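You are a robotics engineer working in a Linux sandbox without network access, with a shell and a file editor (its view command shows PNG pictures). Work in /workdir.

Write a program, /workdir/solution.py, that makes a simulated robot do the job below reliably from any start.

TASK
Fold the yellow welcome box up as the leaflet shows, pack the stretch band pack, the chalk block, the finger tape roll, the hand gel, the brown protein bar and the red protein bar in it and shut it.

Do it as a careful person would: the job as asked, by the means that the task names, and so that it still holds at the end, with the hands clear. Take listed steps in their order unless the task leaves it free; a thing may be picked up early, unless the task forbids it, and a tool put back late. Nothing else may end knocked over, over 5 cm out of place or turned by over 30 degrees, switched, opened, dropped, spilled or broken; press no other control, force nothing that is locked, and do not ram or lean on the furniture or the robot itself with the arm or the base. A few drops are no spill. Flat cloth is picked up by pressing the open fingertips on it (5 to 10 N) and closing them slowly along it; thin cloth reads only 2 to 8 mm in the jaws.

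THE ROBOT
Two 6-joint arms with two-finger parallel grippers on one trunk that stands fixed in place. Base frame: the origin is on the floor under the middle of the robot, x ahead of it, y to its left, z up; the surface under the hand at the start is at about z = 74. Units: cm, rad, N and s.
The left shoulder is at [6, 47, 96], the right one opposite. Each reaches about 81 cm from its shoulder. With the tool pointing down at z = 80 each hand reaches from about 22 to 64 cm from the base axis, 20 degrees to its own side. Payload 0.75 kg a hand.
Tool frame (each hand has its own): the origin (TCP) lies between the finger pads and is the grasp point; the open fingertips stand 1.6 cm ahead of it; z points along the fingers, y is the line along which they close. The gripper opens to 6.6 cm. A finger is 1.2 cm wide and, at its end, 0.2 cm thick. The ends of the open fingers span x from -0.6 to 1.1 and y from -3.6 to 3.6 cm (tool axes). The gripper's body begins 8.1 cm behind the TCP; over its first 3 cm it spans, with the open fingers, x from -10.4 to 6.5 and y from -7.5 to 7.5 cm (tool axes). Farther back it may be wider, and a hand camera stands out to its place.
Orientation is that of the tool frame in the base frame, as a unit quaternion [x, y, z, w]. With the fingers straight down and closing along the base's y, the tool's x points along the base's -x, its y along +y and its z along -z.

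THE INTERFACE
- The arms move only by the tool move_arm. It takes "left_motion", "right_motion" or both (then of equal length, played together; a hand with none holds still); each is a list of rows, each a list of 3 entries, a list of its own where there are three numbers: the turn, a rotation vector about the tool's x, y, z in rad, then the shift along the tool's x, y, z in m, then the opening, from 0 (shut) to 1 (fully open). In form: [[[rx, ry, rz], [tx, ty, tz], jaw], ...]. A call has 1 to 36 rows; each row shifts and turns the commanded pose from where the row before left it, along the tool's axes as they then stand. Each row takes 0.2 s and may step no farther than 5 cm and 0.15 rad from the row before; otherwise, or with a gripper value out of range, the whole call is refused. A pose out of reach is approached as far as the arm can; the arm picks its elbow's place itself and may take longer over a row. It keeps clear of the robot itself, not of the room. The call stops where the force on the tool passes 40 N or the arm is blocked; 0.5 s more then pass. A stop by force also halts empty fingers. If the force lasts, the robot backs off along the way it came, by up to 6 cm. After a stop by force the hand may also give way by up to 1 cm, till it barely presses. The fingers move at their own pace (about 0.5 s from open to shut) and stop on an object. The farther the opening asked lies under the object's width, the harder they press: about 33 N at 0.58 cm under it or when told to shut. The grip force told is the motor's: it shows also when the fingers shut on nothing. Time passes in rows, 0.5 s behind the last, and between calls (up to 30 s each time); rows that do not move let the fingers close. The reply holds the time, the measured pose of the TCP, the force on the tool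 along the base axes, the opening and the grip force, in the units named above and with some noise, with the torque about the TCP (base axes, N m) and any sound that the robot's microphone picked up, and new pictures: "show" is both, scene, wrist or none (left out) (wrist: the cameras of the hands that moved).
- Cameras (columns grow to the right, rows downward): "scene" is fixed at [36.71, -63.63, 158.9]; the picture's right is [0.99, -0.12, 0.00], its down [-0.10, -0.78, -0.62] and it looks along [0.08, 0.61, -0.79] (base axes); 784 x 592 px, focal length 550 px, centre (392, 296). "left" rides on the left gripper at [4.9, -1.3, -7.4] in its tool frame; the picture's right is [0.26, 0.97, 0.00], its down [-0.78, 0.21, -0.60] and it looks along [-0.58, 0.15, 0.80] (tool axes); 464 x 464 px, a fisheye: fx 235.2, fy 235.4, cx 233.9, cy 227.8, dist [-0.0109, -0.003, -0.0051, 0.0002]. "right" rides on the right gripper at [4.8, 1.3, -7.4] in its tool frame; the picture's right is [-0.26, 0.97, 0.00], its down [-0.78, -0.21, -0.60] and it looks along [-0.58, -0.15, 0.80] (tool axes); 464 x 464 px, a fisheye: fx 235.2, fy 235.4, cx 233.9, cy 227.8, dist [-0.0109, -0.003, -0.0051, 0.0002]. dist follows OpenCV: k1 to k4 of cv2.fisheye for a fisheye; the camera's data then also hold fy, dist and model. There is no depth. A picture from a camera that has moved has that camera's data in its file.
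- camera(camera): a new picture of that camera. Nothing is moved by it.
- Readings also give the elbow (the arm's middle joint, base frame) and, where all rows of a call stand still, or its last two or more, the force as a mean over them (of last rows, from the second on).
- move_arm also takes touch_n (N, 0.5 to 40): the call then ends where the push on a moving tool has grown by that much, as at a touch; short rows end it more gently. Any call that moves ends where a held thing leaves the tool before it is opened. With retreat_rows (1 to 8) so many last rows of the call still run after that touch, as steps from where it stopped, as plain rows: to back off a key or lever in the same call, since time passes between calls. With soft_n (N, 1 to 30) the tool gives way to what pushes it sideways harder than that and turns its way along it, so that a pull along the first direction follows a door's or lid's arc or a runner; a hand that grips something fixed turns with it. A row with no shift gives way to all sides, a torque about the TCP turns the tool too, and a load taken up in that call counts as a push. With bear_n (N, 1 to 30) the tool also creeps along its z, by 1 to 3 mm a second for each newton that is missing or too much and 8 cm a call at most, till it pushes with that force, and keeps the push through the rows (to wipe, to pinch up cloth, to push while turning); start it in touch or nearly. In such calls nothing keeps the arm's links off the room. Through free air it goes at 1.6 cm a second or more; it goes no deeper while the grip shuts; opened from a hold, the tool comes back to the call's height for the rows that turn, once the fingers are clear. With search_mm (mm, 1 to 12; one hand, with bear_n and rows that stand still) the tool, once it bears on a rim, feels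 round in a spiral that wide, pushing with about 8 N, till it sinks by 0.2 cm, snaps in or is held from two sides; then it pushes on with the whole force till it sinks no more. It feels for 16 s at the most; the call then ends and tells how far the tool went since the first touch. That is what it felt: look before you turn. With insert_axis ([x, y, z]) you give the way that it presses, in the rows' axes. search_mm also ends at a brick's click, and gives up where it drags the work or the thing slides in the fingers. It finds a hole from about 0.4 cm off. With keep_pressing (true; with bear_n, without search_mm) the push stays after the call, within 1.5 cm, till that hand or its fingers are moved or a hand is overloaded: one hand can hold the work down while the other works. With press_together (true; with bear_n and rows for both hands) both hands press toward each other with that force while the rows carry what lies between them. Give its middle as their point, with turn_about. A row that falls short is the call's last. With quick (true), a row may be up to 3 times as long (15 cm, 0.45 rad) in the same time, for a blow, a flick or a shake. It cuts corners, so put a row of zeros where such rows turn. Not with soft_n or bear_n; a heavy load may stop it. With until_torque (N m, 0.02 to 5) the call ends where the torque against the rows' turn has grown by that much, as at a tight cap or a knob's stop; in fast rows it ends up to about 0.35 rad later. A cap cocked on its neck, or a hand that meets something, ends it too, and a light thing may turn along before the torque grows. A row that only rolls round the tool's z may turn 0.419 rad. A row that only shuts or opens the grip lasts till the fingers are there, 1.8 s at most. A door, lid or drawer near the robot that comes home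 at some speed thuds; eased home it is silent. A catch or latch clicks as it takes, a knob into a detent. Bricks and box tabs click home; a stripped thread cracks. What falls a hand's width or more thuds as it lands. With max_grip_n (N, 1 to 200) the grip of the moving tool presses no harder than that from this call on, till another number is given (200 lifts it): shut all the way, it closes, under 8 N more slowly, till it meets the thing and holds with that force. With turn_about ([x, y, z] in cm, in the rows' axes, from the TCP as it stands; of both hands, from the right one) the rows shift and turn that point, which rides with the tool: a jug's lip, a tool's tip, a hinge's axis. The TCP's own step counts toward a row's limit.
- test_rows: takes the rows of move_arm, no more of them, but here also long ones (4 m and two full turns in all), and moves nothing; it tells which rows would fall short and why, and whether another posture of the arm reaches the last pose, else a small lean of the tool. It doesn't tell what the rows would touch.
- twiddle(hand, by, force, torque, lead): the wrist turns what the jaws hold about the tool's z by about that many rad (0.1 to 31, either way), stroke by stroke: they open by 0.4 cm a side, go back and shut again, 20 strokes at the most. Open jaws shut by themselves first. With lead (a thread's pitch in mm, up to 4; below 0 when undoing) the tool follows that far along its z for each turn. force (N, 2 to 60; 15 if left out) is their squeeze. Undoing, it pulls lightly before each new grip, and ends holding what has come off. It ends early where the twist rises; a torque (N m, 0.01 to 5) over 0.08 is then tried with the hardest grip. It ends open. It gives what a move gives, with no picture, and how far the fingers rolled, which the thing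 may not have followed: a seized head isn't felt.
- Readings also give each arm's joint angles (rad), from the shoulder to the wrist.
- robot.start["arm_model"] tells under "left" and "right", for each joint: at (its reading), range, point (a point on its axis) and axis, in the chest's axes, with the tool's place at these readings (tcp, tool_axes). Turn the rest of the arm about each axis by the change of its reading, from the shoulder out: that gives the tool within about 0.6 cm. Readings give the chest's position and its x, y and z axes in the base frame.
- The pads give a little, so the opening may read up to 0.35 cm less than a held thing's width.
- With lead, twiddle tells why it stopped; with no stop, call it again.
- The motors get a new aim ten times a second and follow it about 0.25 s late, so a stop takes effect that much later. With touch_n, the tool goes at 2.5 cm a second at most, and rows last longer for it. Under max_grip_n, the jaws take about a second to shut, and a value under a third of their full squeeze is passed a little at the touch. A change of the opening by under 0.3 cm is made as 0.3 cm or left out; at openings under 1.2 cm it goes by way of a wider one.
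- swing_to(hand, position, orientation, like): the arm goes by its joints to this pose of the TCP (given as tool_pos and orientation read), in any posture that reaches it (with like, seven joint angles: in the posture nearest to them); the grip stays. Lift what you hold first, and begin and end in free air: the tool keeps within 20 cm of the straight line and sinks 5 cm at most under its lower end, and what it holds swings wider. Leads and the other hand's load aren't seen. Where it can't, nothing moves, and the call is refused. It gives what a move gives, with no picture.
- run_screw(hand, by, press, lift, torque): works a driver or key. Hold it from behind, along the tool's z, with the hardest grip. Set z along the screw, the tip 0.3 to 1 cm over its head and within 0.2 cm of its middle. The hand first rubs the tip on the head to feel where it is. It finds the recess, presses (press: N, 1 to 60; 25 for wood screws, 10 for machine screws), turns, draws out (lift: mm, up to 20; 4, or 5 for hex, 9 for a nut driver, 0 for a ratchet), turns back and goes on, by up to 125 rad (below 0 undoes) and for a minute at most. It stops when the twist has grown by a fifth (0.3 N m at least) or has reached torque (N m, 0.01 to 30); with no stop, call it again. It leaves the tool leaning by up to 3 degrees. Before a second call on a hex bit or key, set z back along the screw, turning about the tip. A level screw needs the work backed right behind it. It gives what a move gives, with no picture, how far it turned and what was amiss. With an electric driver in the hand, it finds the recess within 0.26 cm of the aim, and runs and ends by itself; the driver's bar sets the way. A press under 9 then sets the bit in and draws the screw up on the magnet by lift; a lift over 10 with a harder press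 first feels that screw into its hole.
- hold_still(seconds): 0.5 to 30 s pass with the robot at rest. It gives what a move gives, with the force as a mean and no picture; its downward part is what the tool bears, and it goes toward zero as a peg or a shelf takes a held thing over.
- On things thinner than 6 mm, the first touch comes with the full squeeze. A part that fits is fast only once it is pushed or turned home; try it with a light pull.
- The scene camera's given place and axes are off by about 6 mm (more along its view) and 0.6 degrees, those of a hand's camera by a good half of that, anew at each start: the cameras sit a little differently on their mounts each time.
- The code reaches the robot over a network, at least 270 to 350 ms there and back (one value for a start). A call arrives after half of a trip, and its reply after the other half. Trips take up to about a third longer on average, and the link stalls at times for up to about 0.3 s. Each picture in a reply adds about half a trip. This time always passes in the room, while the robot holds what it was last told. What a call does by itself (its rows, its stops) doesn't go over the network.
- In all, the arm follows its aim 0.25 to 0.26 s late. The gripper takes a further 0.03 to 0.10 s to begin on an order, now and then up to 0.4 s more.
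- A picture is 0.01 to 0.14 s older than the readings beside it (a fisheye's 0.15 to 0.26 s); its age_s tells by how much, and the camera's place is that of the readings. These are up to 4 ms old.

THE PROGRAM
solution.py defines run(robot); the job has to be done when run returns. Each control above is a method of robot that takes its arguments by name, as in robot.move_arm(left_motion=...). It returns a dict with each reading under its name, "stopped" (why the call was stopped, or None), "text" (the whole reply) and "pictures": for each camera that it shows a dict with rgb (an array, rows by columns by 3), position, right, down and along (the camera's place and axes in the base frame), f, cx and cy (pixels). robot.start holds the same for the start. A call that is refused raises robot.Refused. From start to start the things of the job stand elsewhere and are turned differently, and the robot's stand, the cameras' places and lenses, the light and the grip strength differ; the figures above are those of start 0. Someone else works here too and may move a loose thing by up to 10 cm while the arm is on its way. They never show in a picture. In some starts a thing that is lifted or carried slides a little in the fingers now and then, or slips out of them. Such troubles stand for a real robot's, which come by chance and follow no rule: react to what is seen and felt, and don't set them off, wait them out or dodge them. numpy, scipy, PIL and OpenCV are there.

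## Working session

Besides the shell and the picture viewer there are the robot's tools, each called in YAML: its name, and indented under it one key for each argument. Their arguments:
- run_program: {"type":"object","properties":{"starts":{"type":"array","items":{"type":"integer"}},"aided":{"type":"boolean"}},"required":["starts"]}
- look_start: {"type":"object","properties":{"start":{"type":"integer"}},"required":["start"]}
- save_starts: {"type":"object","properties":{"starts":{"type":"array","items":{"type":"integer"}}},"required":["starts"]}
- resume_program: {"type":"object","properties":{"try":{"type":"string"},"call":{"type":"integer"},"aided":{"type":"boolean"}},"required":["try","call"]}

Start 0 reads:
time_s: 0.0
left_tool_pos: [43.65, 34.68, 105.07]
left_orientation: [0.001, 1.0, 0.004, -0.01]
left_wrist_force: [0.1, -0.5, -0.4]
left_torque: [0.0, -0.01, 0.01]
left_opening: 6.6
left_gripper_force: 0.0
left_joint angles: [0.318, 0.14, 0.0, 1.426, -0.002, 1.599, 0.314]
left_elbow: [15.61, 43.89, 124.9]
right_tool_pos: [28.63, 1.49, 97.4]
right_orientation: [-0.004, 1.0, -0.011, -0.005]
right_wrist_force: [0.1, 0.2, 0.5]
right_torque: [-0.03, -0.03, -0.02]
right_opening: 6.6
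right_gripper_force: 0.0
right_joint angles: [1.134, 0.712, 0.0, 0.773, 0.002, 1.681, 1.126]
right_elbow: [16.19, -25.19, 114.81]
chest position: [-0.01, -0.0, 95.99]
chest axes: [[1.0, 0.0, 0.0], [0.0, 1.0, 0.0], [0.0, 0.0, 1.0]]
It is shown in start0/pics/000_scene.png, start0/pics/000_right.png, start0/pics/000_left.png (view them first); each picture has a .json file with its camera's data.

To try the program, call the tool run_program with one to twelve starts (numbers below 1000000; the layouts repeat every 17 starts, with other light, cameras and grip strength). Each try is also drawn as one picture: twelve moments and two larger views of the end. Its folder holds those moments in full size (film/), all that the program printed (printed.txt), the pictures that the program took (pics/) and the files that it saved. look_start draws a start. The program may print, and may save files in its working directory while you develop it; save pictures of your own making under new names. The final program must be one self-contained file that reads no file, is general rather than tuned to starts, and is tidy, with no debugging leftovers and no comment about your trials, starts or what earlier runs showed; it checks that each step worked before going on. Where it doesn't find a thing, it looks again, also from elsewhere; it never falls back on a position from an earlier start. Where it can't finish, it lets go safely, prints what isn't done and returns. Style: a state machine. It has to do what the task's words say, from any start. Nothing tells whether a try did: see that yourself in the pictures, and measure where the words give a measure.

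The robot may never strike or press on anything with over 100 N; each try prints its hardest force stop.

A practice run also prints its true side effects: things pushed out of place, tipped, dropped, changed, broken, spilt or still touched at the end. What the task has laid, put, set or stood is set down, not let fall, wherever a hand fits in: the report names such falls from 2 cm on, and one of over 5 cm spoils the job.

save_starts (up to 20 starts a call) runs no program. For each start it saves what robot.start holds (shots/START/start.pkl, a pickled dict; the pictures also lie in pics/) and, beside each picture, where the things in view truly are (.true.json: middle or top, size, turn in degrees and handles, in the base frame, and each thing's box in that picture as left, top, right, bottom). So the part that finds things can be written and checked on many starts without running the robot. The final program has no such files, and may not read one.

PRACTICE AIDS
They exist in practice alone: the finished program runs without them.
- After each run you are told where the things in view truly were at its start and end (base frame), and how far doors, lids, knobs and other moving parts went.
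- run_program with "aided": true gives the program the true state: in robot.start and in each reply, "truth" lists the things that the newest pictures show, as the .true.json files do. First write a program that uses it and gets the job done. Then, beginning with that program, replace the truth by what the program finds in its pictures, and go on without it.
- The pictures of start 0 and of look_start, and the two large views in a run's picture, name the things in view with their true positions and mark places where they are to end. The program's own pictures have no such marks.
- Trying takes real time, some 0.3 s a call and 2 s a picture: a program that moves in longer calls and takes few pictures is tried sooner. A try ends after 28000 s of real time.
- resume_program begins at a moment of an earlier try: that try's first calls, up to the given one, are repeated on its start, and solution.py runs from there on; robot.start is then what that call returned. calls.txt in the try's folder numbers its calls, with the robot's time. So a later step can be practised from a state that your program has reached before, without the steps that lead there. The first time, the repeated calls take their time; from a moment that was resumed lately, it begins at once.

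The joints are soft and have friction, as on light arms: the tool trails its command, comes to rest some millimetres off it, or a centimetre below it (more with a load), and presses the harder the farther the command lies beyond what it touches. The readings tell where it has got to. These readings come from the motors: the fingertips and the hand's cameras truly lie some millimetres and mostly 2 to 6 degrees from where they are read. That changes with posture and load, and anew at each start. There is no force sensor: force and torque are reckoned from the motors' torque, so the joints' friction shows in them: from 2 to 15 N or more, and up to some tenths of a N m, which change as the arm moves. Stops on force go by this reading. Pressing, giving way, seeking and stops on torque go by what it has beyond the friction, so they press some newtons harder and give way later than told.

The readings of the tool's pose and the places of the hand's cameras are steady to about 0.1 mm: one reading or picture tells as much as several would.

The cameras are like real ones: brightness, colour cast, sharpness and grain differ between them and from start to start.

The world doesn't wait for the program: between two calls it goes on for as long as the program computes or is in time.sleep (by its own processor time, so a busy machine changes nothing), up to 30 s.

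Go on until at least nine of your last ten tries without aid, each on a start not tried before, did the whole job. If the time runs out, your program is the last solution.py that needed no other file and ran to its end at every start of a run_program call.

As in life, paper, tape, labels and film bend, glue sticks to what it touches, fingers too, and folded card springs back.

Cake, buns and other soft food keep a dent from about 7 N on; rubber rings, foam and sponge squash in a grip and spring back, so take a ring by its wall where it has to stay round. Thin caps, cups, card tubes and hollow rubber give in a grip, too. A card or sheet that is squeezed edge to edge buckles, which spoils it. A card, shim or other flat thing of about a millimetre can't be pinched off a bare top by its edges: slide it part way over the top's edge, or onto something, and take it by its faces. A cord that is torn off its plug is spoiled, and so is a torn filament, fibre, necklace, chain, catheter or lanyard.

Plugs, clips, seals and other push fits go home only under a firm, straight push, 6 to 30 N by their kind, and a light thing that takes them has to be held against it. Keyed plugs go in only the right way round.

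```bash
cd /workdir; ls -laR . | head -50; cat start0/pics/*.json; nproc; free -g
```

```text
.:
total 16
drwxr-xr-x  4 agent agent 4096 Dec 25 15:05 .
drwxr-xr-x 22 root  root  4096 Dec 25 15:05 ..
drwxr-xr-x  2 agent agent 4096 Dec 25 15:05 pics
drwxr-xr-x  3 agent agent 4096 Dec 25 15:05 start0

./pics:
total 8
drwxr-xr-x 2 agent agent 4096 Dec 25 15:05 .
drwxr-xr-x 4 agent agent 4096 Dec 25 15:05 ..

./start0:
total 12
drwxr-xr-x 3 agent agent 4096 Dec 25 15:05 .
drwxr-xr-x 4 agent agent 4096 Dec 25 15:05 ..
drwxr-xr-x 2 agent agent 4096 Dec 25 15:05 pics

./start0/pics:
total 1316
drwxr-xr-x 2 agent agent   4096 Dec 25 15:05 .
drwxr-xr-x 3 agent agent   4096 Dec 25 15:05 ..
-rw-r--r-- 1 agent agent    273 Jan  1  1970 000_left.json
-rw-r--r-- 1 agent agent 299021 Jan  1  1970 000_left.png
-rw-r--r-- 1 agent agent    274 Jan  1  1970 000_right.json
-rw-r--r-- 1 agent agent 298388 Jan  1  1970 000_right.png
-rw-r--r-- 1 agent agent    196 Jan  1  1970 000_scene.json
-rw-r--r-- 1 agent agent 724008 Jan  1  1970 000_scene.png
{"position": [38.93, 33.26, 112.55], "right": [-0.2535, 0.9673, 0.0126], "down": [0.7879, 0.1989, 0.5829], "along": [0.5612, 0.1576, -0.8125], "f": 235.2, "cx": 233.9, "cy": 227.8, "fy": 235.4, "dist": [-0.0109, -0.003, -0.0051, 0.0002], "model": "fisheye", "age_s": 0.211}{"position": [23.87, 2.97, 104.76], "right": [0.2502, 0.9678, -0.0239], "down": [0.7829, -0.1877, 0.5932], "along": [0.5697, -0.1672, -0.8047], "f": 235.2, "cx": 233.9, "cy": 227.8, "fy": 235.4, "dist": [-0.0109, -0.003, -0.0051, 0.0002], "model": "fisheye", "age_s": 0.238}{"position": [36.71, -63.63, 158.9], "right": [0.9922, -0.1248, 0.0], "down": [-0.0983, -0.7813, -0.6164], "along": [0.0769, 0.6115, -0.7875], "f": 549.6, "cx": 392.0, "cy": 296.0, "age_s": 0.036}2
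               total        used        free      shared  buff/cache   available
Mem:               3           0           3           0           0           3
Swap:              0           0           0
```

View /workdir/start0/pics/000_scene.png

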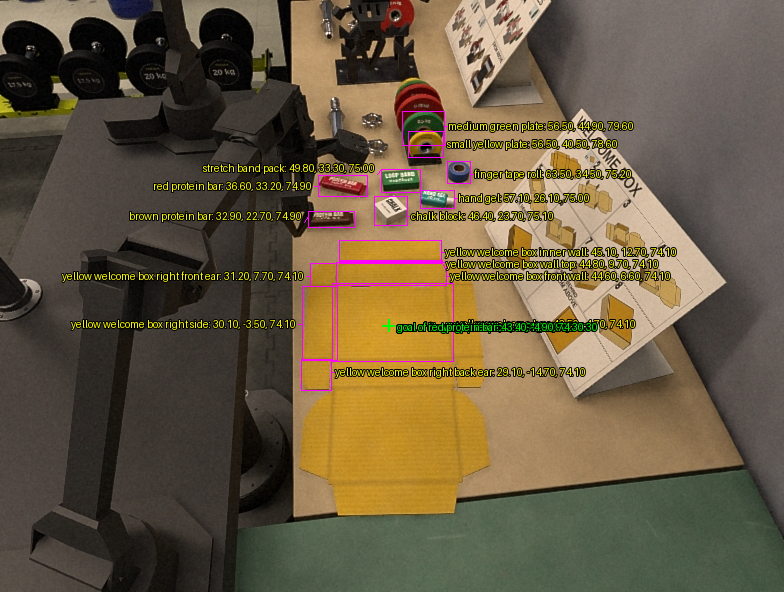

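View /workdir/start0/pics/000_right.png

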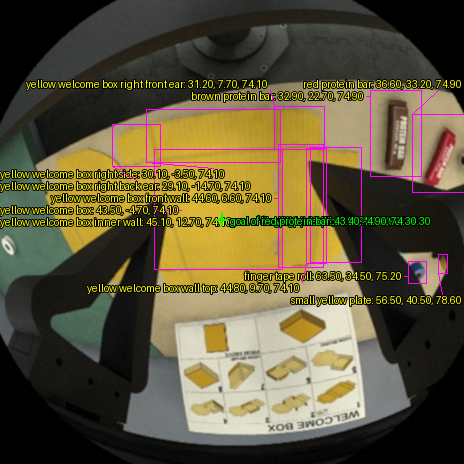

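View /workdir/start0/pics/000_left.png

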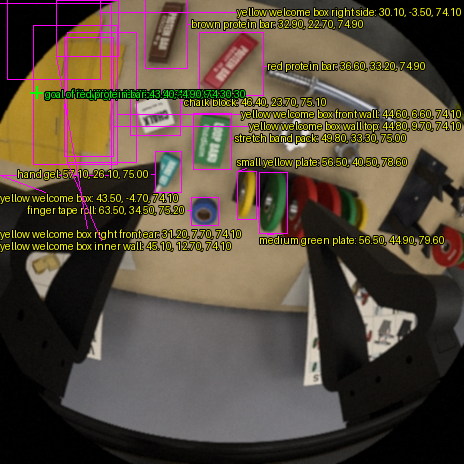

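save_starts:
  starts: [0,1,2,3,4,5,6,7,8,9,10,11,12,13,14,15,16]

```text
shots/0: start.pkl, pics/000_scene.true.json, pics/000_right.true.json, pics/000_left.true.json
shots/1: start.pkl, pics/000_scene.true.json, pics/000_right.true.json, pics/000_left.true.json
shots/2: start.pkl, pics/000_scene.true.json, pics/000_right.true.json, pics/000_left.true.json
shots/3: start.pkl, pics/000_scene.true.json, pics/000_right.true.json, pics/000_left.true.json
shots/4: start.pkl, pics/000_scene.true.json, pics/000_right.true.json, pics/000_left.true.json
shots/5: start.pkl, pics/000_scene.true.json, pics/000_right.true.json, pics/000_left.true.json
shots/6: start.pkl, pics/000_scene.true.json, pics/000_right.true.json, pics/000_left.true.json
shots/7: start.pkl, pics/000_scene.true.json, pics/000_right.true.json, pics/000_left.true.json
shots/8: start.pkl, pics/000_scene.true.json, pics/000_right.true.json, pics/000_left.true.json
shots/9: start.pkl, pics/000_scene.true.json, pics/000_right.true.json, pics/000_left.true.json
shots/10: start.pkl, pics/000_scene.true.json, pics/000_right.true.json, pics/000_left.true.json
shots/11: start.pkl, pics/000_scene.true.json, pics/000_right.true.json, pics/000_left.true.json
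shots/12: start.pkl, pics/000_scene.true.json, pics/000_right.true.json, pics/000_left.true.json
shots/13: start.pkl, pics/000_scene.true.json, pics/000_right.true.json, pics/000_left.true.json
shots/14: start.pkl, pics/000_scene.true.json, pics/000_right.true.json, pics/000_left.true.json
shots/15: start.pkl, pics/000_scene.true.json, pics/000_right.true.json, pics/000_left.true.json
shots/16: start.pkl, pics/000_scene.true.json, pics/000_right.true.json, pics/000_left.true.json
```

```bash
cd /workdir; ls shots/0 shots/0/pics; python3 -c "
import json,pickle
for c in ['scene','right','left']:
    d=json.load(open('shots/0/pics/000_%s.true.json'%c))
    print(c)
    for t in (d if isinstance(d,list) else d.items()): print(t)
s=pickle.load(open('shots/0/start.pkl','rb'))
for k,v in s.items():
    if k!='pictures': print(k, v)
for k,v in s['pictures'].items(): print(k,{a:(b if a!='rgb' else b.shape) for a,b in v.items()})
"; python3 -c "import cv2, scipy, numpy; print(cv2.__version__, scipy.__version__, numpy.__version__)"; python3 --version; pip list 2>/dev/null
```

```text
shots/0:
pics
start.pkl

shots/0/pics:
000_left.json
000_left.png
000_left.true.json
000_right.json
000_right.png
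000_right.true.json
000_scene.json
000_scene.png
000_scene.true.json
scene
('time_s', 0.0)
('things', [{'name': 'yellow welcome box', 'centre': [43.5, -4.7, 74.1], 'size': [21.3, 17.3, 0.3], 'yaw': 175.0, 'tilt': 0, 'foot_top_z': [74.0, 74.3], 'box': [332, 283, 453, 361]}, {'name': 'stretch band pack', 'centre': [49.8, 33.3, 75.0], 'size': [8.2, 4.6, 2.1], 'yaw': 0.0, 'tilt': 0, 'foot_top_z': [74.0, 76.1], 'box': [381, 169, 420, 192]}, {'name': 'yellow welcome box inside', 'top': [43.4, -4.9, 74.3], 'size': [18.6, 13.6], 'yaw': 175.0}, {'name': 'chalk block', 'centre': [46.4, 23.7, 75.1], 'size': [5.2, 5.2, 2.3], 'yaw': -64.0, 'tilt': 0, 'foot_top_z': [74.0, 76.3], 'box': [374, 196, 407, 225]}, {'name': 'finger tape roll', 'centre': [63.5, 34.5, 75.2], 'size': [4.9, 4.9, 2.4], 'yaw': -74.0, 'tilt': 0, 'foot_top_z': [74.0, 76.4], 'box': [447, 161, 470, 183]}, {'name': 'hand gel', 'centre': [57.1, 26.1, 75.0], 'size': [7.4, 3.4, 2.0], 'yaw': -20.0, 'tilt': 0, 'foot_top_z': [74.0, 76.0], 'box': [420, 190, 454, 208]}, {'name': 'brown protein bar', 'centre': [32.9, 22.7, 74.9], 'size': [10.8, 3.2, 1.8], 'yaw': -3.0, 'tilt': 0, 'foot_top_z': [74.0, 75.8], 'box': [308, 211, 354, 227]}, {'name': 'red protein bar', 'centre': [36.6, 33.2, 74.9], 'size': [10.8, 3.2, 1.8], 'yaw': -24.0, 'tilt': 0, 'foot_top_z': [74.0, 75.8], 'box': [318, 175, 367, 196]}, {'name': 'yellow welcome box right side', 'centre': [30.1, -3.5, 74.1], 'moves': 'turns', 'axis': [0.1, 1.0, 0.0], 'pivot': [32.9, -3.7, 74.1], 'now': 0.0, 'shut_open': [90.0, 0.0], 'box': [302, 286, 337, 360]}, {'name': 'yellow welcome box right front ear', 'centre': [31.2, 7.7, 74.1], 'handles': [[31.8, 10.0, 74.1]], 'moves': 'turns', 'axis': [1.0, -0.1, 0.0], 'pivot': [30.8, 4.8, 74.1], 'now': -0.0, 'shut_open': [90.0, 0.0], 'box':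 [310, 263, 336, 286]}, {'name': 'yellow welcome box right back ear', 'centre': [29.1, -14.7, 74.1], 'handles': [[29.3, -17.0, 74.1]], 'moves': 'turns', 'axis': [-1.0, 0.1, 0.0], 'pivot': [29.3, -11.7, 74.1], 'now': 0.0, 'shut_open': [90.0, 0.0], 'box': [301, 359, 331, 390]}, {'name': 'yellow welcome box front wall', 'centre': [44.6, 6.6, 74.1], 'moves': 'turns', 'axis': [1.0, -0.1, 0.0], 'pivot': [44.3, 3.9, 74.1], 'now': -0.0, 'shut_open': [90.0, 0.0], 'box': [336, 262, 446, 285]}, {'name': 'yellow welcome box wall top', 'centre': [44.8, 9.7, 74.1], 'moves': 'turns', 'axis': [1.0, -0.1, 0.0], 'pivot': [44.8, 9.4, 74.1], 'now': -0.0, 'shut_open': [90.0, 0.0], 'box': [339, 260, 442, 263]}, {'name': 'small yellow plate', 'centre': [56.5, 40.5, 78.6], 'size': [7.9, 7.9, 1.1], 'yaw': 0.0, 'tilt': 90, 'foot_top_z': [74.6, 82.5], 'box': [408, 131, 443, 157]}, {'name': 'medium green plate', 'centre': [56.5, 44.9, 79.6], 'size': [9.9, 9.9, 1.3], 'yaw': 0.0, 'tilt': 90, 'foot_top_z': [74.6, 84.5], 'box': [402, 111, 444, 145]}, {'name': 'yellow welcome box inner wall', 'centre': [45.1, 12.7, 74.1], 'handles': [[45.3, 14.6, 74.1]], 'moves': 'turns', 'axis': [1.0, -0.1, 0.0], 'pivot': [44.9, 10.0, 74.1], 'now': -0.0, 'shut_open': [90.0, 0.0], 'box': [339, 240, 441, 261]}])
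right
('time_s', 0.0)
('things', [{'name': 'yellow welcome box', 'centre': [43.5, -4.7, 74.1], 'size': [21.3, 17.3, 0.3], 'yaw': 175.0, 'tilt': 0, 'foot_top_z': [74.0, 74.3], 'box': [154, 149, 282, 269]}, {'name': 'stretch band pack', 'centre': [49.8, 33.3, 75.0], 'size': [8.2, 4.6, 2.1], 'yaw': 0.0, 'tilt': 0, 'foot_top_z': [74.0, 76.1]}, {'name': 'yellow welcome box inside', 'top': [43.4, -4.9, 74.3], 'size': [18.6, 13.6], 'yaw': 175.0}, {'name': 'chalk block', 'centre': [46.4, 23.7, 75.1], 'size': [5.2, 5.2, 2.3], 'yaw': -64.0, 'tilt': 0, 'foot_top_z': [74.0, 76.3]}, {'name': 'finger tape roll', 'centre': [63.5, 34.5, 75.2], 'size': [4.9, 4.9, 2.4], 'yaw': -74.0, 'tilt': 0, 'foot_top_z': [74.0, 76.4], 'box': [408, 261, 426, 283]}, {'name': 'hand gel', 'centre': [57.1, 26.1, 75.0], 'size': [7.4, 3.4, 2.0], 'yaw': -20.0, 'tilt': 0, 'foot_top_z': [74.0, 76.0]}, {'name': 'brown protein bar', 'centre': [32.9, 22.7, 74.9], 'size': [10.8, 3.2, 1.8], 'yaw': -3.0, 'tilt': 0, 'foot_top_z': [74.0, 75.8], 'box': [370, 90, 421, 176]}, {'name': 'red protein bar', 'centre': [36.6, 33.2, 74.9], 'size': [10.8, 3.2, 1.8], 'yaw': -24.0, 'tilt': 0, 'foot_top_z': [74.0, 75.8], 'box': [412, 114, 465, 192]}, {'name': 'yellow welcome box right side', 'centre': [30.1, -3.5, 74.1], 'moves': 'turns', 'axis': [0.1, 1.0, 0.0], 'pivot': [32.9, -3.7, 74.1], 'now': 0.0, 'shut_open': [90.0, 0.0], 'box': [146, 109, 280, 162]}, {'name': 'yellow welcome box right front ear', 'centre': [31.2, 7.7, 74.1], 'handles': [[31.8, 10.0, 74.1]], 'moves': 'turns', 'axis': [1.0, -0.1, 0.0], 'pivot': [30.8, 4.8, 74.1], 'now': -0.0, 'shut_open': [90.0, 0.0], 'box': [274, 106, 324, 149]}, {'name': 'yellow welcome box right back ear', 'centre': [29.1, -14.7, 74.1], 'handles': [[29.3, -17.0, 74.1]], 'moves': 'turns', 'axis':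 [-1.0, 0.1, 0.0], 'pivot': [29.3, -11.7, 74.1], 'now': 0.0, 'shut_open': [90.0, 0.0], 'box': [112, 124, 160, 166]}, {'name': 'yellow welcome box front wall', 'centre': [44.6, 6.6, 74.1], 'moves': 'turns', 'axis': [1.0, -0.1, 0.0], 'pivot': [44.3, 3.9, 74.1], 'now': -0.0, 'shut_open': [90.0, 0.0], 'box': [278, 144, 323, 267]}, {'name': 'yellow welcome box wall top', 'centre': [44.8, 9.7, 74.1], 'moves': 'turns', 'axis': [1.0, -0.1, 0.0], 'pivot': [44.8, 9.4, 74.1], 'now': -0.0, 'shut_open': [90.0, 0.0], 'box': [306, 148, 326, 263]}, {'name': 'small yellow plate', 'centre': [56.5, 40.5, 78.6], 'size': [7.9, 7.9, 1.1], 'yaw': 0.0, 'tilt': 90, 'foot_top_z': [74.6, 82.5], 'box': [438, 254, 447, 273]}, {'name': 'medium green plate', 'centre': [56.5, 44.9, 79.6], 'size': [9.9, 9.9, 1.3], 'yaw': 0.0, 'tilt': 90, 'foot_top_z': [74.6, 84.5]}, {'name': 'yellow welcome box inner wall', 'centre': [45.1, 12.7, 74.1], 'handles': [[45.3, 14.6, 74.1]], 'moves': 'turns', 'axis': [1.0, -0.1, 0.0], 'pivot': [44.9, 10.0, 74.1], 'now': -0.0, 'shut_open': [90.0, 0.0], 'box': [310, 147, 361, 262]}])
left
('time_s', 0.0)
('things', [{'name': 'yellow welcome box', 'centre': [43.5, -4.7, 74.1], 'size': [21.3, 17.3, 0.3], 'yaw': 175.0, 'tilt': 0, 'foot_top_z': [74.0, 74.3], 'box': [-21, 3, 111, 175]}, {'name': 'stretch band pack', 'centre': [49.8, 33.3, 75.0], 'size': [8.2, 4.6, 2.1], 'yaw': 0.0, 'tilt': 0, 'foot_top_z': [74.0, 76.1], 'box': [193, 113, 231, 169]}, {'name': 'yellow welcome box inside', 'top': [43.4, -4.9, 74.3], 'size': [18.6, 13.6], 'yaw': 175.0}, {'name': 'chalk block', 'centre': [46.4, 23.7, 75.1], 'size': [5.2, 5.2, 2.3], 'yaw': -64.0, 'tilt': 0, 'foot_top_z': [74.0, 76.3], 'box': [130, 91, 180, 135]}, {'name': 'finger tape roll', 'centre': [63.5, 34.5, 75.2], 'size': [4.9, 4.9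, 2.4], 'yaw': -74.0, 'tilt': 0, 'foot_top_z': [74.0, 76.4], 'box': [191, 197, 218, 225]}, {'name': 'hand gel', 'centre': [57.1, 26.1, 75.0], 'size': [7.4, 3.4, 2.0], 'yaw': -20.0, 'tilt': 0, 'foot_top_z': [74.0, 76.0], 'box': [155, 151, 181, 192]}, {'name': 'brown protein bar', 'centre': [32.9, 22.7, 74.9], 'size': [10.8, 3.2, 1.8], 'yaw': -3.0, 'tilt': 0, 'foot_top_z': [74.0, 75.8], 'box': [145, -2, 187, 68]}, {'name': 'red protein bar', 'centre': [36.6, 33.2, 74.9], 'size': [10.8, 3.2, 1.8], 'yaw': -24.0, 'tilt': 0, 'foot_top_z': [74.0, 75.8], 'box': [199, 32, 263, 95]}, {'name': 'yellow welcome box right side', 'centre': [30.1, -3.5, 74.1], 'moves': 'turns', 'axis': [0.1, 1.0, 0.0], 'pivot': [32.9, -3.7, 74.1], 'now': 0.0, 'shut_open': [90.0, 0.0], 'box': [7, -6, 100, 79]}, {'name': 'yellow welcome box right front ear', 'centre': [31.2, 7.7, 74.1], 'handles': [[31.8, 10.0, 74.1]], 'moves': 'turns', 'axis': [1.0, -0.1, 0.0], 'pivot': [30.8, 4.8, 74.1], 'now': -0.0, 'shut_open': [90.0, 0.0], 'box': [56, 0, 118, 56]}, {'name': 'yellow welcome box right back ear', 'centre': [29.1, -14.7, 74.1], 'handles': [[29.3, -17.0, 74.1]], 'moves': 'turns', 'axis': [-1.0, 0.1, 0.0], 'pivot': [29.3, -11.7, 74.1], 'now': 0.0, 'shut_open': [90.0, 0.0]}, {'name': 'yellow welcome box front wall', 'centre': [44.6, 6.6, 74.1], 'moves': 'turns', 'axis': [1.0, -0.1, 0.0], 'pivot': [44.3, 3.9, 74.1], 'now': -0.0, 'shut_open': [90.0, 0.0], 'box': [33, 25, 117, 164]}, {'name': 'yellow welcome box wall top', 'centre': [44.8, 9.7, 74.1], 'moves': 'turns', 'axis': [1.0, -0.1, 0.0], 'pivot': [44.8, 9.4, 74.1], 'now': -0.0, 'shut_open': [90.0, 0.0], 'box': [64, 37, 113, 156]}, {'name': 'small yellow plate', 'centre': [56.5, 40.5, 78.6], 'size': [7.9, 7.9, 1.1], 'yaw': 0.0, 'tilt': 90, 'foot_top_z':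 [74.6, 82.5], 'box': [237, 171, 256, 219]}, {'name': 'medium green plate', 'centre': [56.5, 44.9, 79.6], 'size': [9.9, 9.9, 1.3], 'yaw': 0.0, 'tilt': 90, 'foot_top_z': [74.6, 84.5], 'box': [259, 172, 287, 233]}, {'name': 'yellow welcome box inner wall', 'centre': [45.1, 12.7, 74.1], 'handles': [[45.3, 14.6, 74.1]], 'moves': 'turns', 'axis': [1.0, -0.1, 0.0], 'pivot': [44.9, 10.0, 74.1], 'now': -0.0, 'shut_open': [90.0, 0.0], 'box': [67, 32, 136, 162]}])
stopped None
text time_s: 0.0
left_tool_pos: [43.65, 34.68, 105.07]
left_orientation: [0.001, 1.0, 0.004, -0.01]
left_wrist_force: [0.1, -0.5, -0.4]
left_torque: [0.0, -0.01, 0.01]
left_opening: 6.6
left_gripper_force: 0.0
left_joint angles: [0.318, 0.14, 0.0, 1.426, -0.002, 1.599, 0.314]
left_elbow: [15.61, 43.89, 124.9]
right_tool_pos: [28.63, 1.49, 97.4]
right_orientation: [-0.004, 1.0, -0.011, -0.005]
right_wrist_force: [0.1, 0.2, 0.5]
right_torque: [-0.03, -0.03, -0.02]
right_opening: 6.6
right_gripper_force: 0.0
right_joint angles: [1.134, 0.712, 0.0, 0.773, 0.002, 1.681, 1.126]
right_elbow: [16.19, -25.19, 114.81]
chest position: [-0.01, -0.0, 95.99]
chest axes: [[1.0, 0.0, 0.0], [0.0, 1.0, 0.0], [0.0, 0.0, 1.0]]
time_s 0.0
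left_tool_pos [43.65, 34.68, 105.07]
left_orientation [0.001, 1.0, 0.004, -0.01]
left_wrist_force [0.1, -0.5, -0.4]
left_torque [0.0, -0.01, 0.01]
left_opening 6.6
left_gripper_force 0.0
left_joint angles [0.318, 0.14, 0.0, 1.426, -0.002, 1.599, 0.314]
left_elbow [15.61, 43.89, 124.9]
right_tool_pos [28.63, 1.49, 97.4]
right_orientation [-0.004, 1.0, -0.011, -0.005]
right_wrist_force [0.1, 0.2, 0.5]
right_torque [-0.03, -0.03, -0.02]
right_opening 6.6
right_gripper_force 0.0
right_joint angles [1.134, 0.712, 0.0, 0.773, 0.002, 1.681, 1.126]
right_elbow [16.19, -25.19, 114.81]
chest position [-0.01, -0.0, 95.99]
chest axes [[1.0, 0.0, 0.0], [0.0, 1.0, 0.0], [0.0, 0.0, 1.0]]
arm_model {'left': {'at': [0.3173, 0.13945, 0.0, 1.42611, -0.00105, 1.5989, 0.31486], 'range': [[-3.05433, 3.05433], [-1.81514, 1.22173], [0.0, 0.0], [0.03491, 3.10669], [-3.05433, 3.05433], [-1.8326, 2.19911], [-3.05433, 3.05433]], 'point': [[6.0, 47.0, -4.8], [6.0, 47.0, 0.0], [6.0, 47.0, 0.0], [15.56, 43.86, 28.88], [34.56, 37.62, 28.99], [44.07, 34.5, 29.04], [43.84, 34.58, 18.57]], 'axis': [[0.0, 0.0, -1.0], [0.312, 0.9501, 0.0], [0.0, 0.0, 0.0], [0.312, 0.9501, 0.0], [-0.9501, 0.312, -0.0053], [0.312, 0.9501, 0.001], [0.0213, -0.008, 0.9997]], 'slides': [False, False, False, False, False, False, False], 'tcp': [43.65, 34.66, 9.07], 'tool_axes': [[-0.9998, 0.0016, 0.0205], [0.0018, 1.0, 0.008], [-0.0205, 0.008, -0.9998]]}, 'right': {'at': [1.13394, 0.71209, 0.0, 0.7737, 0.00105, 1.68058, 1.12644], 'range': [[-3.05433, 3.05433], [-1.81514, 1.22173], [0.0, 0.0], [0.03491, 3.10669], [-3.05433, 3.05433], [-1.8326, 2.19911], [-3.05433, 3.05433]], 'point': [[6.0, -47.0, -4.81], [6.0, -47.0, 0.0], [6.0, -47.0, 0.0], [16.2, -25.15, 18.82], [24.63, -7.1, 20.52], [28.85, 1.93, 21.37], [28.73, 1.7, 10.89]],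 'axis': [[0.0, 0.0, 1.0], [-0.9061, 0.4231, 0.0], [0.0, 0.0, 0.0], [-0.9061, 0.4231, 0.0], [0.4215, 0.9028, 0.0849], [-0.9061, 0.423, 0.0011], [-0.0115, -0.0221, -0.9997]], 'slides': [False, False, False, False, False, False, False], 'tcp': [28.62, 1.49, 1.4], 'tool_axes': [[-0.9999, -0.0067, 0.0108], [-0.007, 0.9997, -0.022], [-0.0107, -0.0221, -0.9997]]}}
scene {'position': array([ 36.71, -63.63, 158.9 ]), 'right': array([ 0.9922, -0.1248,  0.    ]), 'down': array([-0.0983, -0.7813, -0.6164]), 'along': array([ 0.0769,  0.6115, -0.7875]), 'f': 549.6, 'cx': 392.0, 'cy': 296.0, 'age_s': 0.036, 'rgb': (592, 784, 3)}
right {'position': array([ 23.87,   2.97, 104.76]), 'right': array([ 0.2502,  0.9678, -0.0239]), 'down': array([ 0.7829, -0.1877,  0.5932]), 'along': array([ 0.5697, -0.1672, -0.8047]), 'f': 235.2, 'cx': 233.9, 'cy': 227.8, 'fy': 235.4, 'dist': array([-0.0109, -0.003 , -0.0051,  0.0002]), 'model': 'fisheye', 'age_s': 0.238, 'rgb': (464, 464, 3)}
left {'position': array([ 38.93,  33.26, 112.55]), 'right': array([-0.2535,  0.9673,  0.0126]), 'down': array([0.7879, 0.1989, 0.5829]), 'along': array([ 0.5612,  0.1576, -0.8125]), 'f': 235.2, 'cx': 233.9, 'cy': 227.8, 'fy': 235.4, 'dist': array([-0.0109, -0.003 , -0.0051,  0.0002]), 'model': 'fisheye', 'age_s': 0.211, 'rgb': (464, 464, 3)}
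4.12.0 1.16.1 2.3.5
Python 3.13.15
```

View /workdir/shots/0/pics/000_scene.png

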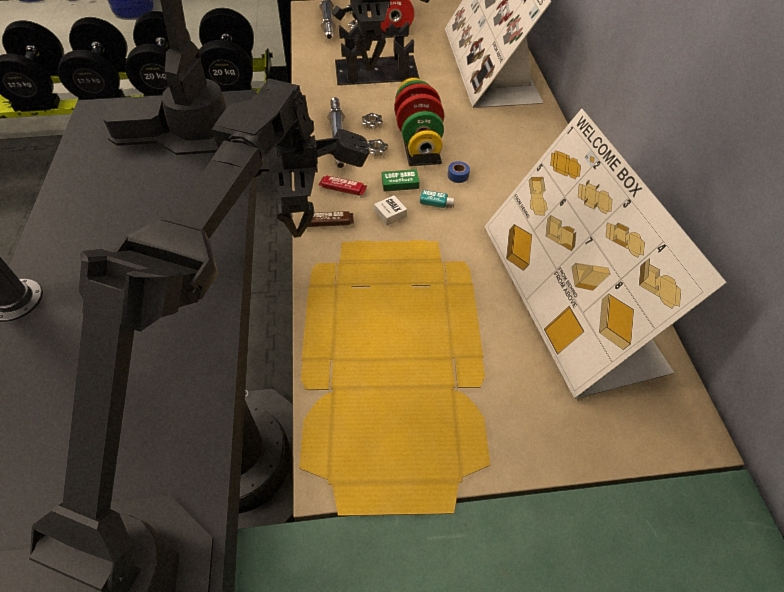

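```bash
cd /workdir; mkdir -p v; python3 -c "
import cv2, numpy as np, json
ims=[cv2.imread('shots/%d/pics/000_scene.png'%i) for i in range(17)]
for k in range(3):
    sub=[cv2.resize(im,(588,444),interpolation=cv2.INTER_AREA) for im in ims[k*6:k*6+6]]
    while len(sub)<6: sub.append(np.zeros_like(sub[0]))
    cv2.imwrite('v/sheet%d.png'%k,np.vstack([np.hstack(sub[:3]),np.hstack(sub[3:])]))
import pickle
for i in range(17):
    s=pickle.load(open('shots/%d/start.pkl'%i,'rb'))
    print(i, s['left_tool_pos'], s['right_tool_pos'], s['pictures']['scene']['position'], s['pictures']['scene']['along'], s['pictures']['scene']['f'], s['chest position'])
    d=json.load(open('shots/%d/pics/000_scene.true.json'%i))
    for t in d['things']:
        if 'moves' in t: continue
        print('    ',t['name'],t.get('centre',t.get('top')),t['size'],t['yaw'])
"
```

```text
0 [43.65, 34.68, 105.07] [28.63, 1.49, 97.4] [ 36.71 -63.63 158.9 ] [ 0.0769  0.6115 -0.7875] 549.6 [-0.01, -0.0, 95.99]
     yellow welcome box [43.5, -4.7, 74.1] [21.3, 17.3, 0.3] 175.0
     stretch band pack [49.8, 33.3, 75.0] [8.2, 4.6, 2.1] 0.0
     yellow welcome box inside [43.4, -4.9, 74.3] [18.6, 13.6] 175.0
     chalk block [46.4, 23.7, 75.1] [5.2, 5.2, 2.3] -64.0
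     finger tape roll [63.5, 34.5, 75.2] [4.9, 4.9, 2.4] -74.0
     hand gel [57.1, 26.1, 75.0] [7.4, 3.4, 2.0] -20.0
     brown protein bar [32.9, 22.7, 74.9] [10.8, 3.2, 1.8] -3.0
     red protein bar [36.6, 33.2, 74.9] [10.8, 3.2, 1.8] -24.0
     small yellow plate [56.5, 40.5, 78.6] [7.9, 7.9, 1.1] 0.0
     medium green plate [56.5, 44.9, 79.6] [9.9, 9.9, 1.3] 0.0
1 [36.66, 38.15, 97.93] [28.69, -1.53, 99.72] [ 15.14 117.57 208.17] [ 0.1725 -0.631  -0.7564] 813.3 [0.01, -0.01, 96.0]
     yellow welcome box [39.5, -3.4, 74.1] [21.3, 17.3, 0.3] -168.0
     stretch band pack [46.1, 37.8, 75.0] [8.2, 4.6, 2.1] -4.0
     yellow welcome box inside [39.6, -3.6, 74.3] [18.6, 13.6] -168.0
     chalk block [45.5, 25.7, 75.1] [5.2, 5.2, 2.3] -115.0
     finger tape roll [57.6, 28.9, 75.2] [4.9, 4.9, 2.4] -113.0
     hand gel [54.5, 21.0, 75.0] [7.4, 3.4, 2.0] 3.0
     brown protein bar [34.0, 22.1, 74.9] [10.8, 3.2, 1.8] 14.0
     red protein bar [34.3, 32.2, 74.9] [10.8, 3.2, 1.8] -16.0
     star collar [45.5, 46.0, 74.9] [5.8, 5.1, 1.8] -56.0
     dumbbell bar [36.5, 52.0, 76.1] [4.2, 4.8, 26.2] 89.0
     small yellow plate [56.5, 40.5, 78.6] [7.9, 7.9, 1.1] 0.0
     medium green plate [56.5, 44.9, 79.6] [9.9, 9.9, 1.3] 0.0
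     large red plate [56.5, 49.3, 80.3] [11.5, 11.5, 1.4] 0.0
2 [40.56, 35.92, 100.12] [28.61, 0.98, 94.14] [ -4.62 -60.12 194.47] [ 0.2999  0.4763 -0.8265] 813.3 [-0.03, 0.0, 96.01]
     yellow welcome box [42.3, -2.7, 74.1] [21.3, 17.3, 0.3] -162.0
     stretch band pack [48.1, 33.9, 75.0] [8.2, 4.6, 2.1] -21.0
     yellow welcome box inside [42.3, -2.8, 74.3] [18.6, 13.6] -162.0
     chalk block [46.2, 24.3, 75.1] [5.2, 5.2, 2.3] -89.0
     finger tape roll [62.1, 32.2, 75.2] [4.9, 4.9, 2.4] -65.0
     hand gel [55.4, 22.6, 75.0] [7.4, 3.4, 2.0] -15.0
     brown protein bar [33.9, 21.5, 74.9] [10.8, 3.2, 1.8] 15.0
     red protein bar [35.2, 31.1, 74.9] [10.8, 3.2, 1.8] 14.0
     small yellow plate [56.5, 40.5, 78.6] [7.9, 7.9, 1.1] 0.0
     medium green plate [56.5, 44.9, 79.6] [9.9, 9.9, 1.3] 0.0
3 [41.69, 34.32, 104.12] [28.55, 1.97, 94.09] [-37.47 -93.96 205.45] [ 0.4393  0.5708 -0.6936] 813.3 [-0.01, 0.01, 96.01]
     yellow welcome box [48.1, -2.6, 74.1] [21.3, 17.3, 0.3] -173.0
     stretch band pack [48.2, 34.0, 75.0] [8.2, 4.6, 2.1] -4.0
     yellow welcome box inside [48.2, -2.8, 74.3] [18.6, 13.6] -173.0
     chalk block [46.3, 25.7, 75.1] [5.2, 5.2, 2.3] -90.0
     finger tape roll [58.4, 33.1, 75.2] [4.9, 4.9, 2.4] -111.0
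     hand gel [54.7, 25.3, 75.0] [7.4, 3.4, 2.0] 11.0
     brown protein bar [35.7, 26.8, 74.9] [10.8, 3.2, 1.8] 11.0
     red protein bar [36.2, 33.7, 74.9] [10.8, 3.2, 1.8] -3.0
     small yellow plate [56.5, 40.5, 78.6] [7.9, 7.9, 1.1] 0.0
     medium green plate [56.5, 44.9, 79.6] [9.9, 9.9, 1.3] 0.0
4 [30.85, 37.09, 101.88] [28.68, -0.08, 99.77] [ 12.81 -65.5  149.59] [ 0.2745  0.6842 -0.6757] 661.7 [-0.01, 0.0, 95.98]
     yellow welcome box [41.6, -0.7, 74.1] [21.3, 17.3, 0.3] -153.0
     stretch band pack [45.7, 34.3, 75.0] [8.2, 4.6, 2.1] 7.0
     yellow welcome box inside [41.7, -0.9, 74.3] [18.6, 13.6] -153.0
     chalk block [45.3, 26.7, 75.1] [5.2, 5.2, 2.3] -86.0
     finger tape roll [56.2, 34.0, 75.2] [4.9, 4.9, 2.4] -110.0
     hand gel [54.9, 24.8, 75.0] [7.4, 3.4, 2.0] -5.0
     brown protein bar [32.7, 25.2, 74.9] [10.8, 3.2, 1.8] 7.0
     red protein bar [34.0, 33.0, 74.9] [10.8, 3.2, 1.8] -22.0
     dumbbell bar [36.5, 52.0, 76.1] [4.2, 4.8, 26.2] 89.0
     star collar [45.5, 46.0, 74.9] [5.8, 5.1, 1.8] -56.0
5 [42.08, 41.73, 99.5] [35.07, 0.32, 96.59] [ -1.38 -88.35 169.94] [ 0.2708  0.6752 -0.6861] 757.5 [-0.01, 0.02, 96.01]
     yellow welcome box [40.0, -4.3, 74.1] [21.3, 17.3, 0.3] 168.0
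     stretch band pack [46.5, 35.3, 75.0] [8.2, 4.6, 2.1] 10.0
     yellow welcome box inside [39.9, -4.4, 74.3] [18.6, 13.6] 168.0
     chalk block [46.5, 26.7, 75.1] [5.2, 5.2, 2.3] -87.0
     finger tape roll [61.1, 31.6, 75.2] [4.9, 4.9, 2.4] -87.0
     hand gel [58.2, 21.5, 75.0] [7.4, 3.4, 2.0] -4.0
     brown protein bar [35.2, 24.2, 74.9] [10.8, 3.2, 1.8] 15.0
     red protein bar [34.9, 33.4, 74.9] [10.8, 3.2, 1.8] 27.0
     medium green plate [56.5, 44.9, 79.6] [9.9, 9.9, 1.3] 0.0
     large red plate [56.5, 49.3, 80.3] [11.5, 11.5, 1.4] 0.0
     star collar [45.5, 46.0, 74.9] [5.8, 5.1, 1.8] -56.0
     small yellow plate [56.5, 40.5, 78.6] [7.9, 7.9, 1.1] 0.0
6 [28.85, 1.91, 104.68] [38.19, -38.58, 100.39] [ 65.71  47.44 136.72] [-0.3247 -0.7168 -0.6171] 787.2 [0.02, 0.02, 96.0]
     yellow welcome box [27.8, -27.5, 74.1] [21.3, 17.3, 0.3] 130.0
     stretch band pack [58.0, 0.4, 75.0] [8.2, 4.6, 2.1] -52.0
     yellow welcome box inside [27.7, -27.6, 74.3] [18.6, 13.6] 130.0
     chalk block [53.7, -7.7, 75.1] [5.2, 5.2, 2.3] -145.0
     finger tape roll [64.0, -9.6, 75.2] [4.9, 4.9, 2.4] -128.0
     hand gel [52.1, -18.4, 75.0] [7.4, 3.4, 2.0] -43.0
     brown protein bar [38.8, -1.3, 74.9] [10.8, 3.2, 1.8] -34.0
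     red protein bar [45.5, 1.5, 74.9] [10.8, 3.2, 1.8] -38.0
     box leaflet [59.5, -46.1, 87.3] [42.0, 19.3, 26.5] -146.0
7 [35.62, 45.42, 96.66] [35.0, -2.45, 98.68] [-34.02 105.76 197.19] [ 0.4601 -0.5612 -0.688 ] 813.3 [0.01, 0.0, 96.01]
     yellow welcome box [43.3, -2.3, 74.1] [21.3, 17.3, 0.3] -161.0
     stretch band pack [45.7, 35.3, 75.0] [8.2, 4.6, 2.1] -3.0
     yellow welcome box inside [43.4, -2.5, 74.3] [18.6, 13.6] -161.0
     chalk block [46.3, 26.9, 75.1] [5.2, 5.2, 2.3] -69.0
     finger tape roll [57.0, 33.7, 75.2] [4.9, 4.9, 2.4] -85.0
     hand gel [55.7, 24.5, 75.0] [7.4, 3.4, 2.0] -15.0
     brown protein bar [32.2, 24.2, 74.9] [10.8, 3.2, 1.8] -3.0
     red protein bar [33.2, 32.2, 74.9] [10.8, 3.2, 1.8] 8.0
     dumbbell bar [36.5, 52.0, 76.1] [4.2, 4.8, 26.2] 89.0
     star collar [45.5, 46.0, 74.9] [5.8, 5.1, 1.8] -56.0
     star collar [45.5, 57.0, 74.9] [5.8, 5.1, 1.8] -90.0
     large red plate [56.5, 49.3, 80.3] [11.5, 11.5, 1.4] 0.0
     medium green plate [56.5, 44.9, 79.6] [9.9, 9.9, 1.3] 0.0
8 [33.21, 39.06, 103.27] [28.56, 1.3, 94.12] [ 20.21 103.16 158.16] [ 0.1657 -0.7646 -0.6229] 813.3 [0.01, 0.0, 96.0]
     yellow welcome box [43.6, -0.5, 74.1] [21.3, 17.3, 0.3] 166.0
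     stretch band pack [48.9, 32.4, 75.0] [8.2, 4.6, 2.1] -4.0
     yellow welcome box inside [43.5, -0.6, 74.3] [18.6, 13.6] 166.0
     chalk block [46.0, 25.7, 75.1] [5.2, 5.2, 2.3] -91.0
     finger tape roll [63.7, 31.4, 75.2] [4.9, 4.9, 2.4] -91.0
     hand gel [55.2, 24.8, 75.0] [7.4, 3.4, 2.0] -8.0
     brown protein bar [32.6, 24.9, 74.9] [10.8, 3.2, 1.8] 7.0
     red protein bar [35.8, 32.0, 74.9] [10.8, 3.2, 1.8] -12.0
     dumbbell bar [36.5, 52.0, 76.1] [4.2, 4.8, 26.2] 89.0
9 [36.19, 38.79, 103.65] [28.65, 0.13, 94.18] [  8.85 -69.7  140.88] [ 0.2898  0.7128 -0.6386] 592.1 [-0.01, -0.0, 96.0]
     yellow welcome box [44.1, -3.3, 74.1] [21.3, 17.3, 0.3] 172.0
     stretch band pack [48.9, 32.7, 75.0] [8.2, 4.6, 2.1] 0.0
     yellow welcome box inside [44.0, -3.5, 74.3] [18.6, 13.6] 172.0
     chalk block [47.9, 25.7, 75.1] [5.2, 5.2, 2.3] -93.0
     finger tape roll [61.7, 34.5, 75.2] [4.9, 4.9, 2.4] -74.0
     hand gel [61.6, 24.9, 75.0] [7.4, 3.4, 2.0] -11.0
     brown protein bar [36.1, 23.7, 74.9] [10.8, 3.2, 1.8] 6.0
     red protein bar [36.7, 33.8, 74.9] [10.8, 3.2, 1.8] 6.0
     dumbbell bar [36.5, 52.0, 76.1] [4.2, 4.8, 26.2] 89.0
10 [30.63, 38.32, 101.34] [35.07, -0.71, 97.23] [-19.14  42.23 137.33] [ 0.6879 -0.4034 -0.6034] 813.3 [-0.01, 0.02, 96.01]
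     yellow welcome box [41.7, 0.0, 74.1] [21.3, 17.3, 0.3] -157.0
     stretch band pack [48.4, 33.2, 75.0] [8.2, 4.6, 2.1] 3.0
     yellow welcome box inside [41.8, -0.1, 74.3] [18.6, 13.6] -157.0
     chalk block [45.5, 26.0, 75.1] [5.2, 5.2, 2.3] -97.0
     finger tape roll [59.5, 31.9, 75.2] [4.9, 4.9, 2.4] -92.0
     hand gel [55.0, 24.2, 75.0] [7.4, 3.4, 2.0] 7.0
     brown protein bar [32.7, 26.4, 74.9] [10.8, 3.2, 1.8] -17.0
     red protein bar [34.9, 34.2, 74.9] [10.8, 3.2, 1.8] -5.0
     dumbbell bar [36.5, 52.0, 76.1] [4.2, 4.8, 26.2] 89.0
11 [40.47, 35.86, 99.42] [28.6, 1.49, 97.89] [ 10.5  -54.29 160.01] [ 0.2102  0.5521 -0.8068] 526.7 [-0.0, 0.02, 95.99]
     yellow welcome box [41.0, -3.5, 74.1] [21.3, 17.3, 0.3] 167.0
     stretch band pack [49.1, 32.9, 75.0] [8.2, 4.6, 2.1] 14.0
     yellow welcome box inside [41.0, -3.7, 74.3] [18.6, 13.6] 167.0
     chalk block [47.5, 22.2, 75.1] [5.2, 5.2, 2.3] -65.0
     finger tape roll [59.7, 35.1, 75.2] [4.9, 4.9, 2.4] -83.0
     hand gel [57.9, 25.6, 75.0] [7.4, 3.4, 2.0] 10.0
     brown protein bar [33.8, 22.7, 74.9] [10.8, 3.2, 1.8] 10.0
     red protein bar [34.6, 33.3, 74.9] [10.8, 3.2, 1.8] 13.0
     small yellow plate [56.5, 40.5, 78.6] [7.9, 7.9, 1.1] 0.0
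     star collar [45.5, 46.0, 74.9] [5.8, 5.1, 1.8] -56.0
     medium green plate [56.5, 44.9, 79.6] [9.9, 9.9, 1.3] 0.0
     large red plate [56.5, 49.3, 80.3] [11.5, 11.5, 1.4] 0.0
     dumbbell bar [36.5, 52.0, 76.1] [4.2, 4.8, 26.2] 89.0
12 [36.43, 39.51, 106.68] [28.52, 2.57, 94.11] [ 34.51 -75.4  137.52] [ 0.0774  0.7859 -0.6134] 595.5 [-0.02, 0.01, 96.0]
     yellow welcome box [39.9, -2.0, 74.1] [21.3, 17.3, 0.3] -169.0
     stretch band pack [46.4, 34.9, 75.0] [8.2, 4.6, 2.1] 7.0
     yellow welcome box inside [39.9, -2.2, 74.3] [18.6, 13.6] -169.0
     chalk block [46.8, 24.5, 75.1] [5.2, 5.2, 2.3] -88.0
     finger tape roll [58.7, 34.5, 75.2] [4.9, 4.9, 2.4] -88.0
     hand gel [55.7, 25.5, 75.0] [7.4, 3.4, 2.0] -17.0
     brown protein bar [34.8, 27.7, 74.9] [10.8, 3.2, 1.8] 4.0
     red protein bar [33.5, 34.1, 74.9] [10.8, 3.2, 1.8] 2.0
13 [43.11, 41.08, 97.76] [28.62, 0.74, 94.16] [ 23.45 -67.96 144.32] [ 0.1586  0.7188 -0.6769] 586.9 [-0.02, -0.0, 95.99]
     yellow welcome box [40.7, -0.6, 74.1] [21.3, 17.3, 0.3] -170.0
     stretch band pack [47.5, 32.7, 75.0] [8.2, 4.6, 2.1] -12.0
     yellow welcome box inside [40.7, -0.8, 74.3] [18.6, 13.6] -170.0
     chalk block [47.0, 25.0, 75.1] [5.2, 5.2, 2.3] -93.0
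     finger tape roll [56.8, 32.7, 75.2] [4.9, 4.9, 2.4] -96.0
     hand gel [59.8, 21.4, 75.0] [7.4, 3.4, 2.0] -12.0
     brown protein bar [33.4, 25.0, 74.9] [10.8, 3.2, 1.8] 11.0
     red protein bar [33.7, 34.6, 74.9] [10.8, 3.2, 1.8] 9.0
     medium green plate [56.5, 44.9, 79.6] [9.9, 9.9, 1.3] 0.0
     large red plate [56.5, 49.3, 80.3] [11.5, 11.5, 1.4] 0.0
     small yellow plate [56.5, 40.5, 78.6] [7.9, 7.9, 1.1] 0.0
     star collar [45.5, 46.0, 74.9] [5.8, 5.1, 1.8] -56.0
14 [32.43, 35.73, 100.76] [35.04, 1.35, 96.4] [ -11.1  -104.05  212.94] [ 0.2859  0.6072 -0.7413] 813.3 [-0.01, 0.01, 96.0]
     yellow welcome box [44.4, -2.9, 74.1] [21.3, 17.3, 0.3] -168.0
     stretch band pack [45.8, 32.7, 75.0] [8.2, 4.6, 2.1] -11.0
     yellow welcome box inside [44.4, -3.0, 74.3] [18.6, 13.6] -168.0
     chalk block [45.2, 23.0, 75.1] [5.2, 5.2, 2.3] -72.0
     finger tape roll [58.2, 30.2, 75.2] [4.9, 4.9, 2.4] -73.0
     hand gel [61.4, 20.6, 75.0] [7.4, 3.4, 2.0] -16.0
     brown protein bar [33.4, 24.6, 74.9] [10.8, 3.2, 1.8] 20.0
     red protein bar [33.3, 34.0, 74.9] [10.8, 3.2, 1.8] 11.0
     dumbbell bar [36.5, 52.0, 76.1] [4.2, 4.8, 26.2] 89.0
15 [35.45, 41.84, 103.14] [34.91, -3.83, 100.27] [  15.18 -101.12  152.64] [ 0.2026  0.8006 -0.5638] 813.3 [0.0, 0.02, 96.01]
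     yellow welcome box [43.1, -2.2, 74.1] [21.3, 17.3, 0.3] 180.0
     stretch band pack [49.1, 32.2, 75.0] [8.2, 4.6, 2.1] -7.0
     yellow welcome box inside [43.1, -2.4, 74.3] [18.6, 13.6] 180.0
     chalk block [47.5, 23.5, 75.1] [5.2, 5.2, 2.3] -77.0
     finger tape roll [59.0, 34.5, 75.2] [4.9, 4.9, 2.4] -85.0
     hand gel [59.7, 23.9, 75.0] [7.4, 3.4, 2.0] 19.0
     brown protein bar [33.2, 21.9, 74.9] [10.8, 3.2, 1.8] 8.0
     red protein bar [33.4, 32.0, 74.9] [10.8, 3.2, 1.8] 13.0
     dumbbell bar [36.5, 52.0, 76.1] [4.2, 4.8, 26.2] 89.0
     star collar [45.5, 46.0, 74.9] [5.8, 5.1, 1.8] -56.0
     medium green plate [56.5, 44.9, 79.6] [9.9, 9.9, 1.3] 0.0
16 [32.61, 34.75, 101.85] [28.79, 0.54, 105.02] [  9.39 -73.32 133.83] [ 0.3143  0.7798 -0.5414] 696.0 [0.01, -0.05, 96.0]
     yellow welcome box [44.6, -0.1, 74.1] [21.3, 17.3, 0.3] -163.0
     stretch band pack [49.7, 33.5, 75.0] [8.2, 4.6, 2.1] 4.0
     yellow welcome box inside [44.6, -0.3, 74.3] [18.6, 13.6] -163.0
     chalk block [45.5, 26.5, 75.1] [5.2, 5.2, 2.3] -96.0
     finger tape roll [59.8, 29.1, 75.2] [4.9, 4.9, 2.4] -82.0
     hand gel [54.5, 22.5, 75.0] [7.4, 3.4, 2.0] 5.0
     brown protein bar [33.7, 23.1, 74.9] [10.8, 3.2, 1.8] 20.0
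     red protein bar [35.0, 31.8, 74.9] [10.8, 3.2, 1.8] -14.0
     dumbbell bar [36.5, 52.0, 76.1] [4.2, 4.8, 26.2] 89.0
     star collar [45.5, 46.0, 74.9] [5.8, 5.1, 1.8] -56.0
     small yellow plate [56.5, 40.5, 78.6] [7.9, 7.9, 1.1] 0.0
     medium green plate [56.5, 44.9, 79.6] [9.9, 9.9, 1.3] 0.0
     large red plate [56.5, 49.3, 80.3] [11.5, 11.5, 1.4] 0.0
```

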